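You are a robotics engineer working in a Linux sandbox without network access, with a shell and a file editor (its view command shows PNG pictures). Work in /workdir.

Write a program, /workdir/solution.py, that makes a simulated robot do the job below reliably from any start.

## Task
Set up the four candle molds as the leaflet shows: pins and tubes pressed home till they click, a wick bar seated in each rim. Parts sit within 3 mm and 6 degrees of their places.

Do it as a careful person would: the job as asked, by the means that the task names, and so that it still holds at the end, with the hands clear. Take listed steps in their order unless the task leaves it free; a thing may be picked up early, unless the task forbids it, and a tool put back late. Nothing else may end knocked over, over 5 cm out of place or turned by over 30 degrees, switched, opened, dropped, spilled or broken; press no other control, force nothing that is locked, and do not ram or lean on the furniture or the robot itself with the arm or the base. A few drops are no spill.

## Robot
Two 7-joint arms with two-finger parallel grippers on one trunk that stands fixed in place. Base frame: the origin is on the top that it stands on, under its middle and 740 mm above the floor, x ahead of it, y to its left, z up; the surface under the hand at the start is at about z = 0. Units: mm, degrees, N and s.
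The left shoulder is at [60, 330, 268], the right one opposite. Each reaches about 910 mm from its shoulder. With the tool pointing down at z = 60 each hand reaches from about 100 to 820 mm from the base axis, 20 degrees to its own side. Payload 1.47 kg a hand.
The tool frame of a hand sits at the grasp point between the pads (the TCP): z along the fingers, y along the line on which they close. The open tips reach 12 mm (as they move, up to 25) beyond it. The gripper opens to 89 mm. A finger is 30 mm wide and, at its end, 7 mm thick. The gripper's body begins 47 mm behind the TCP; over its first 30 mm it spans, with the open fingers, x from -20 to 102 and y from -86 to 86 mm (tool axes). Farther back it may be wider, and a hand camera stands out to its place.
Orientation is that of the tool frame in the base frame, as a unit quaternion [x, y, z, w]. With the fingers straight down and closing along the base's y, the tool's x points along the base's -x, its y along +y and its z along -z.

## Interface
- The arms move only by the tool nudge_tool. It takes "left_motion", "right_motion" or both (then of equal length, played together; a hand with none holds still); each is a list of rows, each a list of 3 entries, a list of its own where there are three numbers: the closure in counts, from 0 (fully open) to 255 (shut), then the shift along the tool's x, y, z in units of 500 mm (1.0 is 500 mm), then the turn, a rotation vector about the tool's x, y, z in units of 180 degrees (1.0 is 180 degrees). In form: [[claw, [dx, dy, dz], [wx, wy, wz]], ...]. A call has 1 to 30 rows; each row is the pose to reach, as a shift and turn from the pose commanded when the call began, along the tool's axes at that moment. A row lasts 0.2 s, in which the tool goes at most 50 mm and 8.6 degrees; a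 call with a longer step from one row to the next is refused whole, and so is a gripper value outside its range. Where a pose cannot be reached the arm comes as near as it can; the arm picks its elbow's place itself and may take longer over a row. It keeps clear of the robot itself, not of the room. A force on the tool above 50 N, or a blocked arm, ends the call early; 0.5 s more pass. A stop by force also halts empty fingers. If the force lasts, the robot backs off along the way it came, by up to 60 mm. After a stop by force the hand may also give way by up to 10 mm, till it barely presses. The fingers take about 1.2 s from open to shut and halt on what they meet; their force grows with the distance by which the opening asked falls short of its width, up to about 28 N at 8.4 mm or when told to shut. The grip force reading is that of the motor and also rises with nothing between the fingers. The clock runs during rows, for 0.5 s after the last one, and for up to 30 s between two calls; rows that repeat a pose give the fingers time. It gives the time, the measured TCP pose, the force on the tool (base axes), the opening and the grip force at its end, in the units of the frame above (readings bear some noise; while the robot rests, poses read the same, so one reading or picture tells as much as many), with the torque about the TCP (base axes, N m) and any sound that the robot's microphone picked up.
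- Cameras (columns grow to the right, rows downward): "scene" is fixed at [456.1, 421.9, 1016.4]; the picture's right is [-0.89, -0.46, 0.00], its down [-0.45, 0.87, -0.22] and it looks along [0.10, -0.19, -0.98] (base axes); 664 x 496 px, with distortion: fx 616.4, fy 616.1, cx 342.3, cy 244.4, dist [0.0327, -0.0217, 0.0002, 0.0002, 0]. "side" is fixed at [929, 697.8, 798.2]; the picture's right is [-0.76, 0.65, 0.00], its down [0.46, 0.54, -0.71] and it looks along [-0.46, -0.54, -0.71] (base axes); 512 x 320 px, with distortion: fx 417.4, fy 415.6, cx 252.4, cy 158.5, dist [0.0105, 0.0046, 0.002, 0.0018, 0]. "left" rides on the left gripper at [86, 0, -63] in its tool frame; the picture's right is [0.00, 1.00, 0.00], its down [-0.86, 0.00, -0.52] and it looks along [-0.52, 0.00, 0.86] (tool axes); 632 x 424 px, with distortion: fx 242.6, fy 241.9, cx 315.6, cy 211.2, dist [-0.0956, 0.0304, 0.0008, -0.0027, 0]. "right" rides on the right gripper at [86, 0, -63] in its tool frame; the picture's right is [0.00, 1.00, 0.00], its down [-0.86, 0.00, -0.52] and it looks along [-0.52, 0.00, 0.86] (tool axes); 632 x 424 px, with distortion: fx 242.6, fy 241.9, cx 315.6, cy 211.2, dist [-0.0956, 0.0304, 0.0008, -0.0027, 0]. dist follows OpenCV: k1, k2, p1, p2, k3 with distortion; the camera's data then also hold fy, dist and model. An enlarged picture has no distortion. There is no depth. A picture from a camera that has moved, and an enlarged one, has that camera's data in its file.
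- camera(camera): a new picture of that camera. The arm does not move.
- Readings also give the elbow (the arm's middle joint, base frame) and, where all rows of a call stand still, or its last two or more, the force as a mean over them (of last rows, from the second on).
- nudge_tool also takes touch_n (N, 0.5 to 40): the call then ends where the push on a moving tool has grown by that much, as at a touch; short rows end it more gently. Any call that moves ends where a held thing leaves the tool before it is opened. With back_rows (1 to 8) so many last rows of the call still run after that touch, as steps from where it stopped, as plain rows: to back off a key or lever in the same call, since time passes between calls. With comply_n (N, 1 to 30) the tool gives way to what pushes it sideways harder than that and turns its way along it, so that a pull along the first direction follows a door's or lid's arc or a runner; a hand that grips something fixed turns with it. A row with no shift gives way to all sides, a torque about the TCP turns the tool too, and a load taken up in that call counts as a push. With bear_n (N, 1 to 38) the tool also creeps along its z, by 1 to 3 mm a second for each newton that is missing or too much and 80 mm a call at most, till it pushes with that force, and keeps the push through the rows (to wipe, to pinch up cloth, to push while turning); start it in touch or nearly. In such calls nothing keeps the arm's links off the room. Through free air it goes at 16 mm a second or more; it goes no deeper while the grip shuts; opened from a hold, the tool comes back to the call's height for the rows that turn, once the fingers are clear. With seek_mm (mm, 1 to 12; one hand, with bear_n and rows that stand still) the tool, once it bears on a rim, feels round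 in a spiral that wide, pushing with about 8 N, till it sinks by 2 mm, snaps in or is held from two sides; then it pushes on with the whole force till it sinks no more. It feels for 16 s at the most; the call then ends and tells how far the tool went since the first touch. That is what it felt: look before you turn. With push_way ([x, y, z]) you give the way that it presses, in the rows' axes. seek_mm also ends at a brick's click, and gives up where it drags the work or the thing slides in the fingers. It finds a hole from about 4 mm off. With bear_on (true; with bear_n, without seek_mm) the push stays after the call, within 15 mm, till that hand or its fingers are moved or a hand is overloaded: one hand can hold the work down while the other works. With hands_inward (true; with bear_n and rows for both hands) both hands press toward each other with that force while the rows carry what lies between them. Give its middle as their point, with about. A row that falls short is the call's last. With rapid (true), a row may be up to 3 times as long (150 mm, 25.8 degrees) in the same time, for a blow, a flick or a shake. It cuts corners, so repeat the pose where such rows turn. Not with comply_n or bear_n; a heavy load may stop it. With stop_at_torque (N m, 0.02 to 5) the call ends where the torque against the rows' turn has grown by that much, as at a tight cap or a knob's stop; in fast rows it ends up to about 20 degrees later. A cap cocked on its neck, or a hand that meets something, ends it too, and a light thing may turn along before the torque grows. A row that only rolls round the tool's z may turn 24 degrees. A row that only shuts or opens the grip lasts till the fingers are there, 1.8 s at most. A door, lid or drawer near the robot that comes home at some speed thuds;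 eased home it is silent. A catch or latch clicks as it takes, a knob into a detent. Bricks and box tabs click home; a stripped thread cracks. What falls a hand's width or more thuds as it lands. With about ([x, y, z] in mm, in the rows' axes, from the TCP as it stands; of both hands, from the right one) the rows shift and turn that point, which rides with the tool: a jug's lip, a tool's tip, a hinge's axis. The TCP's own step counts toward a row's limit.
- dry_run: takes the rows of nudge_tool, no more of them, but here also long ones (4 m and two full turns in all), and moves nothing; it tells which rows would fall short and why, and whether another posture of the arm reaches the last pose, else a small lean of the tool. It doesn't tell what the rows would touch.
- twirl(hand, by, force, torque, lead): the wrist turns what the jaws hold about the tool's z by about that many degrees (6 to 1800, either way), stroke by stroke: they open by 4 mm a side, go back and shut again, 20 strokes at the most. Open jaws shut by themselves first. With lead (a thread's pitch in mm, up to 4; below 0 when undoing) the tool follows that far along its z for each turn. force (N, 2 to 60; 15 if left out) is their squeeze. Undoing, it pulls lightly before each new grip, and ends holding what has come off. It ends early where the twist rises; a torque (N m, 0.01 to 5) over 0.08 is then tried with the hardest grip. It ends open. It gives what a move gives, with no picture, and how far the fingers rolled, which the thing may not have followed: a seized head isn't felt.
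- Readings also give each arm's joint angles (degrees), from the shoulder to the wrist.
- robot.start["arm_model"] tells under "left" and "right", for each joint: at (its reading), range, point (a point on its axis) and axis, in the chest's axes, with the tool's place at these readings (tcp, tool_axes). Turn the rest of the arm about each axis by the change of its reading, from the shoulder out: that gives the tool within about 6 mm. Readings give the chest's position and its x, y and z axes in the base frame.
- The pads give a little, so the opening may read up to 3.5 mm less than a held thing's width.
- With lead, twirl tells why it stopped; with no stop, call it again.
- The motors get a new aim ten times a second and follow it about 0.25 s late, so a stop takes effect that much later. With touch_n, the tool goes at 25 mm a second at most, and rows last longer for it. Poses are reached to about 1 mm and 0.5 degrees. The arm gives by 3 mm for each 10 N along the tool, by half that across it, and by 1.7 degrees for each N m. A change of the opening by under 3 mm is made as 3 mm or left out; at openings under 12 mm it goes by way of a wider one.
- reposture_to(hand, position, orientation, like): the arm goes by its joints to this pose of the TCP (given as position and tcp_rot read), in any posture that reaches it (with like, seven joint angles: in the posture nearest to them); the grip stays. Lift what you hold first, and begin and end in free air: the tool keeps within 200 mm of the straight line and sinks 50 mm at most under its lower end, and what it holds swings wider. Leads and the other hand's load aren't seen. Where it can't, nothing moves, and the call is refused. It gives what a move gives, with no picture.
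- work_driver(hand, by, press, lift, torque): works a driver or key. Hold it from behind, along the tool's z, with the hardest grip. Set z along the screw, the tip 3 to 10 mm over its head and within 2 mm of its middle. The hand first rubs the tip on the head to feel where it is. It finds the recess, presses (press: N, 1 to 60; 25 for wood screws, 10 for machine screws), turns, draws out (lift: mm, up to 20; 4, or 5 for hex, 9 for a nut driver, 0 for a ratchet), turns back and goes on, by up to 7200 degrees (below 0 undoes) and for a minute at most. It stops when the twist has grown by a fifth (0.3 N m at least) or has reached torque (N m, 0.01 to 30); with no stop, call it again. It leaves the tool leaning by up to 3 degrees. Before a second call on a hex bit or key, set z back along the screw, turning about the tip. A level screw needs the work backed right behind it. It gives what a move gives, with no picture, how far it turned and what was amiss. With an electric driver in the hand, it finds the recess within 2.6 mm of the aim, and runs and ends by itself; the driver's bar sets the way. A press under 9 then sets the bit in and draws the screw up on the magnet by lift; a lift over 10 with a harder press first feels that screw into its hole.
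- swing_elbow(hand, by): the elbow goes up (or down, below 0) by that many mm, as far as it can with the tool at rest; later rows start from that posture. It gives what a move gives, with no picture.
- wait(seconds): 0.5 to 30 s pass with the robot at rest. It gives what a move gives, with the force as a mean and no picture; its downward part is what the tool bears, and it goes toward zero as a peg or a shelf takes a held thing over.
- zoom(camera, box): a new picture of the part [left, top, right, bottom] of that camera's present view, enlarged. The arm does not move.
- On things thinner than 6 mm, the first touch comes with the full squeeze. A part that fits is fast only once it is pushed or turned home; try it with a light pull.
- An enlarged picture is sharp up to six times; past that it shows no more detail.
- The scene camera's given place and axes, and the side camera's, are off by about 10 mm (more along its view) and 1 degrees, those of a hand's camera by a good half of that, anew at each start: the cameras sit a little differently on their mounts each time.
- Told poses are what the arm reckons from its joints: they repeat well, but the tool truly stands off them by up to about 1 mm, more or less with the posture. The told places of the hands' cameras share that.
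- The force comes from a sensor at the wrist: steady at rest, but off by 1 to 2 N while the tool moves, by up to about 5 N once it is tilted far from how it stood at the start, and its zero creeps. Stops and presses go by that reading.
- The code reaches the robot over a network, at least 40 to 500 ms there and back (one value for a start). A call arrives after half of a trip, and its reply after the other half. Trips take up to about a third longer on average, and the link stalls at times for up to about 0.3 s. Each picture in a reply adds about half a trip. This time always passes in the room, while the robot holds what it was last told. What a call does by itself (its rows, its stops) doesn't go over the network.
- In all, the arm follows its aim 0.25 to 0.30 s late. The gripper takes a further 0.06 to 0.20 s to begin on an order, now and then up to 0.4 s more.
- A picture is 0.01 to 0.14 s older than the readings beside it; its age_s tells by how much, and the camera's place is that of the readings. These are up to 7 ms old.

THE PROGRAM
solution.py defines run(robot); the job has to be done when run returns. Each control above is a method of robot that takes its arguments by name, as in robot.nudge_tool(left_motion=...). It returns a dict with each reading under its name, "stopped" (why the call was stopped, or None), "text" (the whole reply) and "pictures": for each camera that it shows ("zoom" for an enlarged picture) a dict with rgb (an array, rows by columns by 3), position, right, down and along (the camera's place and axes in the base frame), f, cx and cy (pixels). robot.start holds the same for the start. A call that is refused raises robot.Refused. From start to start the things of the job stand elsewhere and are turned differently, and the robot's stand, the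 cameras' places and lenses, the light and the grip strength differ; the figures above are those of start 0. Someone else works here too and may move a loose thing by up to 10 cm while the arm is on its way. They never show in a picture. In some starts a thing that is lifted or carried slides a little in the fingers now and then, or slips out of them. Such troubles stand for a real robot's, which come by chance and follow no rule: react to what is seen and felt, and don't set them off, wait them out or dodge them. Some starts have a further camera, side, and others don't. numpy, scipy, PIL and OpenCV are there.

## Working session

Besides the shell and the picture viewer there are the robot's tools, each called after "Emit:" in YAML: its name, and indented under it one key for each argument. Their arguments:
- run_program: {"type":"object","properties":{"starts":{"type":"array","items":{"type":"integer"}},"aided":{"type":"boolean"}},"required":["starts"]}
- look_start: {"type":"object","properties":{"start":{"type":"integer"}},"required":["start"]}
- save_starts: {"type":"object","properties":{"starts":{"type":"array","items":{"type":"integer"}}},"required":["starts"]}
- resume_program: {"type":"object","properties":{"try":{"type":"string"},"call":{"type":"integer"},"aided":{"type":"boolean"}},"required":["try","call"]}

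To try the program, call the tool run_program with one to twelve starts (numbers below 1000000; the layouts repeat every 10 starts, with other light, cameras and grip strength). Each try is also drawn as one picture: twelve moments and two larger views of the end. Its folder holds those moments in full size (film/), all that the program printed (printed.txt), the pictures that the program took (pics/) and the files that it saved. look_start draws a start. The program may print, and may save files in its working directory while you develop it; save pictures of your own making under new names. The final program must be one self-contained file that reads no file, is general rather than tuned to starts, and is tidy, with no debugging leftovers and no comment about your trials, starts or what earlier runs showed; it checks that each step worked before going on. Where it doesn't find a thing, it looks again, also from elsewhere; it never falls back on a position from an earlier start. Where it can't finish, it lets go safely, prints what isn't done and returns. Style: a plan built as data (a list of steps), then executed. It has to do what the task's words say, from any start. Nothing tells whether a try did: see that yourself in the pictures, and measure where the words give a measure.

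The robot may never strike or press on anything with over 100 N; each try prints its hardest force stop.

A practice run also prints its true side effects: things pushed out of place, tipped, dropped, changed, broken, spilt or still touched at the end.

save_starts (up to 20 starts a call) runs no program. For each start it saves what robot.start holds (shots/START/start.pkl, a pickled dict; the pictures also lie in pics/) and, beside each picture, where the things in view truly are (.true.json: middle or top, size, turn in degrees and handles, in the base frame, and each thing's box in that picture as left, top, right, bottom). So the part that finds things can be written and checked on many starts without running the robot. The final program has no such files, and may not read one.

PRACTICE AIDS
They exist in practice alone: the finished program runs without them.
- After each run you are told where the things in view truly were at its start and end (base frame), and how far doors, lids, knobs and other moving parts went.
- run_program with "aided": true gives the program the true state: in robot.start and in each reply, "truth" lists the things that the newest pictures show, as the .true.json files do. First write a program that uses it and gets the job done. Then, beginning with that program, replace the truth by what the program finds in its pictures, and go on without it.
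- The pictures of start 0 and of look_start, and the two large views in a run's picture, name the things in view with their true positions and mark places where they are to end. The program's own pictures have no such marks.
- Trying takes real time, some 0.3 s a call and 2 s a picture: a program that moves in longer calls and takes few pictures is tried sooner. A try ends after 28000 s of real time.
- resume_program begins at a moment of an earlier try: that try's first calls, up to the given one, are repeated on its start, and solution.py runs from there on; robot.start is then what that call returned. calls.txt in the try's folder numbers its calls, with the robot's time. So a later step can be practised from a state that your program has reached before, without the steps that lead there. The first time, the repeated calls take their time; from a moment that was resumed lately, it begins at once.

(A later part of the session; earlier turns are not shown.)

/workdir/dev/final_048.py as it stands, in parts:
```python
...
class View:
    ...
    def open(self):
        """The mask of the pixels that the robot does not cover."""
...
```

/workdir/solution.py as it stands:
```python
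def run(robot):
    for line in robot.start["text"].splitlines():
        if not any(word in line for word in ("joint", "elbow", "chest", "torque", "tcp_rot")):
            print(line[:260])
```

Emit:
resume_program:
  try: "048_start439"
  call: 492

```text
start 439: the program ran to its end; ended at 797 s after 0 calls; force stops 0; side effects: none; picture: runs/053_start439/film.png
truly, at the start (base frame, mm): wick bar middle [570.0, 94.0, 7.0], turned -37.0 degrees; wick bar middle [346.0, -1.0, 15.0], turned -42.0 degrees; wick bar middle [517.0, -322.0, 11.0], turned 105.0 degrees; wick bar middle [585.0, -16.0, 15.0], turned -68.0 degrees; wick pin middle [391.0, -82.0, 66.0], turned 135.0 degrees; short mold tube middle [722.0, -190.0, 31.0], turned 24.0 degrees; wick pin middle [363.0, -54.0, 66.0], turned 135.0 degrees; tall mold tube middle [604.0, -399.0, 30.0], turned -41.0 degrees; wick pin middle [334.0, -26.0, 66.0], turned 135.0 degrees; tall mold tube middle [837.0, -229.0, 31.0], turned 77.0 degrees; wick pin middle [306.0, 2.0, 66.0], turned 135.0 degrees; short mold tube middle [931.0, -398.0, 29.0], turned 61.0 degrees; candle mold leaflet middle [453.0, -483.0, 133.0], turned 133.0 degrees; mold rack middle [567.0, -211.0, 22.0], turned 135.0 degrees; work board middle [602.0, -175.0, 17.0], turned 135.0 degrees
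truly, at the end (base frame, mm): wick bar middle [570.0, 94.0, 7.0], turned -37.0 degrees; wick bar middle [347.0, -1.0, 15.0], turned -42.0 degrees; wick bar middle [517.0, -322.0, 11.0], turned 107.0 degrees; wick bar middle [602.0, 9.0, 15.0], turned -28.0 degrees; wick pin middle [650.0, -294.0, 82.0], turned 135.0 degrees; short mold tube middle [570.0, -9.0, 31.0], turned -118.0 degrees; wick pin middle [595.0, -239.0, 82.0], turned 135.0 degrees; tall mold tube middle [595.0, -239.0, 69.0], turned 126.0 degrees; wick pin middle [540.0, -183.0, 82.0], turned 135.0 degrees; tall mold tube middle [540.0, -183.0, 69.0], turned -2.0 degrees; wick pin middle [485.0, -128.0, 82.0], turned 146.0 degrees; short mold tube middle [931.0, -398.0, 29.0], turned 61.0 degrees; work board middle [603.0, -175.0, 17.0], turned 135.0 degrees; mold rack middle [567.0, -211.0, 22.0], turned 135.0 degrees; candle mold leaflet middle [453.0, -483.0, 133.0], turned 133.0 degrees
t: 797.4
left_position: [184.7, 595.3, 368.3]
left_wrist_force: [0.6, -0.2, -0.1]
left_gripper_width: 88.7
left_finger_force: 0.1
right_position: [558.0, -85.2, 113.3]
right_wrist_force: [0.6, 0.4, -0.4]
right_gripper_width: 10.8
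right_finger_force: 1.2
stopped (right hand): the held thing left the tool; the commanded pose is now the measured one
```

```bash
cd /workdir && cp dev/final_048.py solution.py && md5sum solution.py runs/048_start430/solution.py
```

```text
dc214b476fa9f37de799533544be74f5  solution.py
dc214b476fa9f37de799533544be74f5  runs/048_start430/solution.py
```

```bash
cd /workdir && printf 'def run(robot):\n    for line in robot.start["text"].splitlines():\n        if not any(word in line for word in ("joint", "elbow", "chest", "torque", "tcp_rot")):\n            print(line[:260])\n' > solution.py
```

```text
(no output)
```

Emit:
resume_program:
  try: "048_start432"
  call: 471

```text
start 432: the program ran to its end; ended at 767 s after 0 calls; force stops 0; side effects: mould tube0 is still touched; picture: runs/054_start432/film.png
truly, at the start (base frame, mm): wick bar middle [520.0, -88.0, 14.0], turned -122.0 degrees; wick bar middle [315.0, 96.0, 9.0], turned 66.0 degrees; wick bar middle [544.0, -284.0, 15.0], turned 155.0 degrees; wick bar middle [330.0, -15.0, 15.0], turned -20.0 degrees; wick pin middle [285.0, -188.0, 66.0], turned 135.0 degrees; short mold tube middle [573.0, -495.0, 31.0], turned -42.0 degrees; wick pin middle [257.0, -160.0, 66.0], turned 135.0 degrees; tall mold tube middle [648.0, -419.0, 31.0], turned 35.0 degrees; wick pin middle [229.0, -132.0, 66.0], turned 135.0 degrees; tall mold tube middle [766.0, -371.0, 31.0], turned -110.0 degrees; wick pin middle [200.0, -104.0, 66.0], turned 135.0 degrees; short mold tube middle [864.0, -472.0, 28.0], turned -127.0 degrees; mold rack middle [461.0, -317.0, 22.0], turned 135.0 degrees; work board middle [496.0, -281.0, 17.0], turned 135.0 degrees; candle mold leaflet middle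 [277.0, -524.0, 133.0], turned 144.0 degrees
truly, at the end (base frame, mm): wick bar middle [520.0, -87.0, 14.0], turned -122.0 degrees; wick bar middle [315.0, 96.0, 9.0], turned 66.0 degrees; wick bar middle [545.0, -284.0, 15.0], turned 155.0 degrees; wick bar middle [330.0, -15.0, 15.0], turned -20.0 degrees; wick pin middle [544.0, -399.0, 82.0], turned 135.0 degrees; short mold tube middle [379.0, -234.0, 204.0], turned -56.0 degrees; wick pin middle [489.0, -344.0, 82.0], turned 135.0 degrees; tall mold tube middle [489.0, -344.0, 69.0], turned -26.0 degrees; wick pin middle [433.0, -289.0, 82.0], turned 135.0 degrees; tall mold tube middle [433.0, -289.0, 69.0], turned -110.0 degrees; wick pin middle [378.0, -234.0, 82.0], turned 141.0 degrees; short mold tube middle [864.0, -473.0, 28.0], turned -127.0 degrees; mold rack middle [461.0, -317.0, 22.0], turned 135.0 degrees; work board middle [496.0, -281.0, 17.0], turned 135.0 degrees; candle mold leaflet middle [277.0, -524.0, 133.0], turned 144.0 degrees
t: 766.8
left_position: [184.8, 594.6, 369.0]
left_wrist_force: [-0.1, 0.2, 0.3]
left_gripper_width: 88.8
left_finger_force: 0.0
right_position: [378.3, -235.4, 247.7]
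right_wrist_force: [0.0, 0.2, -0.8]
right_gripper_width: 45.9
right_finger_force: 27.3
```

```bash
cd /workdir && cp dev/final_048.py solution.py && md5sum solution.py runs/048_start43*/solution.py && python -c "import ast;ast.parse(open('solution.py').read());print('parses')"
```

```text
dc214b476fa9f37de799533544be74f5  solution.py
dc214b476fa9f37de799533544be74f5  runs/048_start430/solution.py
dc214b476fa9f37de799533544be74f5  runs/048_start431/solution.py
dc214b476fa9f37de799533544be74f5  runs/048_start432/solution.py
dc214b476fa9f37de799533544be74f5  runs/048_start433/solution.py
dc214b476fa9f37de799533544be74f5  runs/048_start434/solution.py
dc214b476fa9f37de799533544be74f5  runs/048_start435/solution.py
dc214b476fa9f37de799533544be74f5  runs/048_start436/solution.py
dc214b476fa9f37de799533544be74f5  runs/048_start437/solution.py
dc214b476fa9f37de799533544be74f5  runs/048_start438/solution.py
dc214b476fa9f37de799533544be74f5  runs/048_start439/solution.py
parses
```

View /workdir/runs/048_start430/film.png

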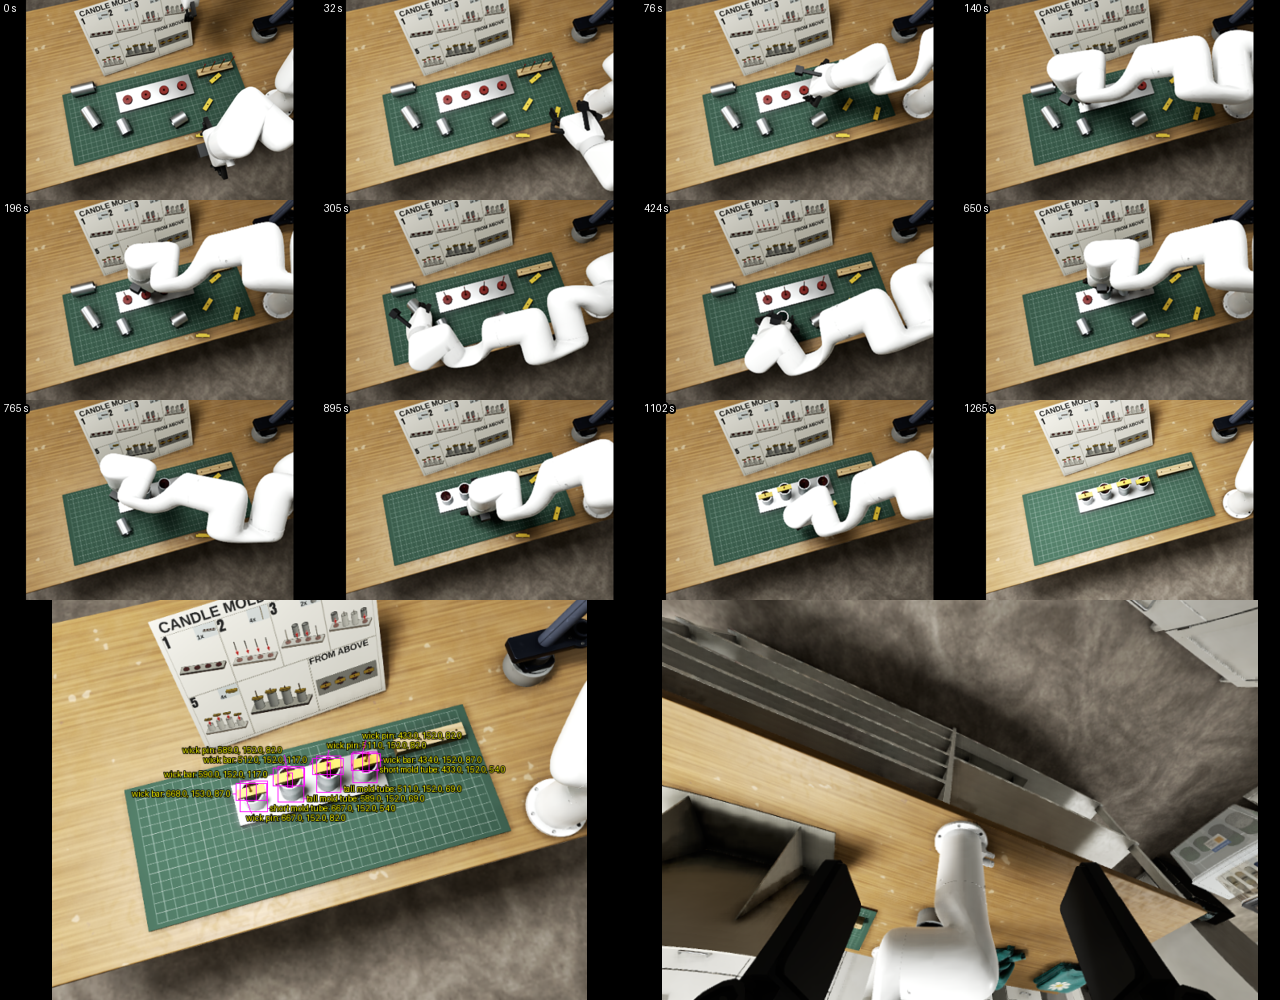

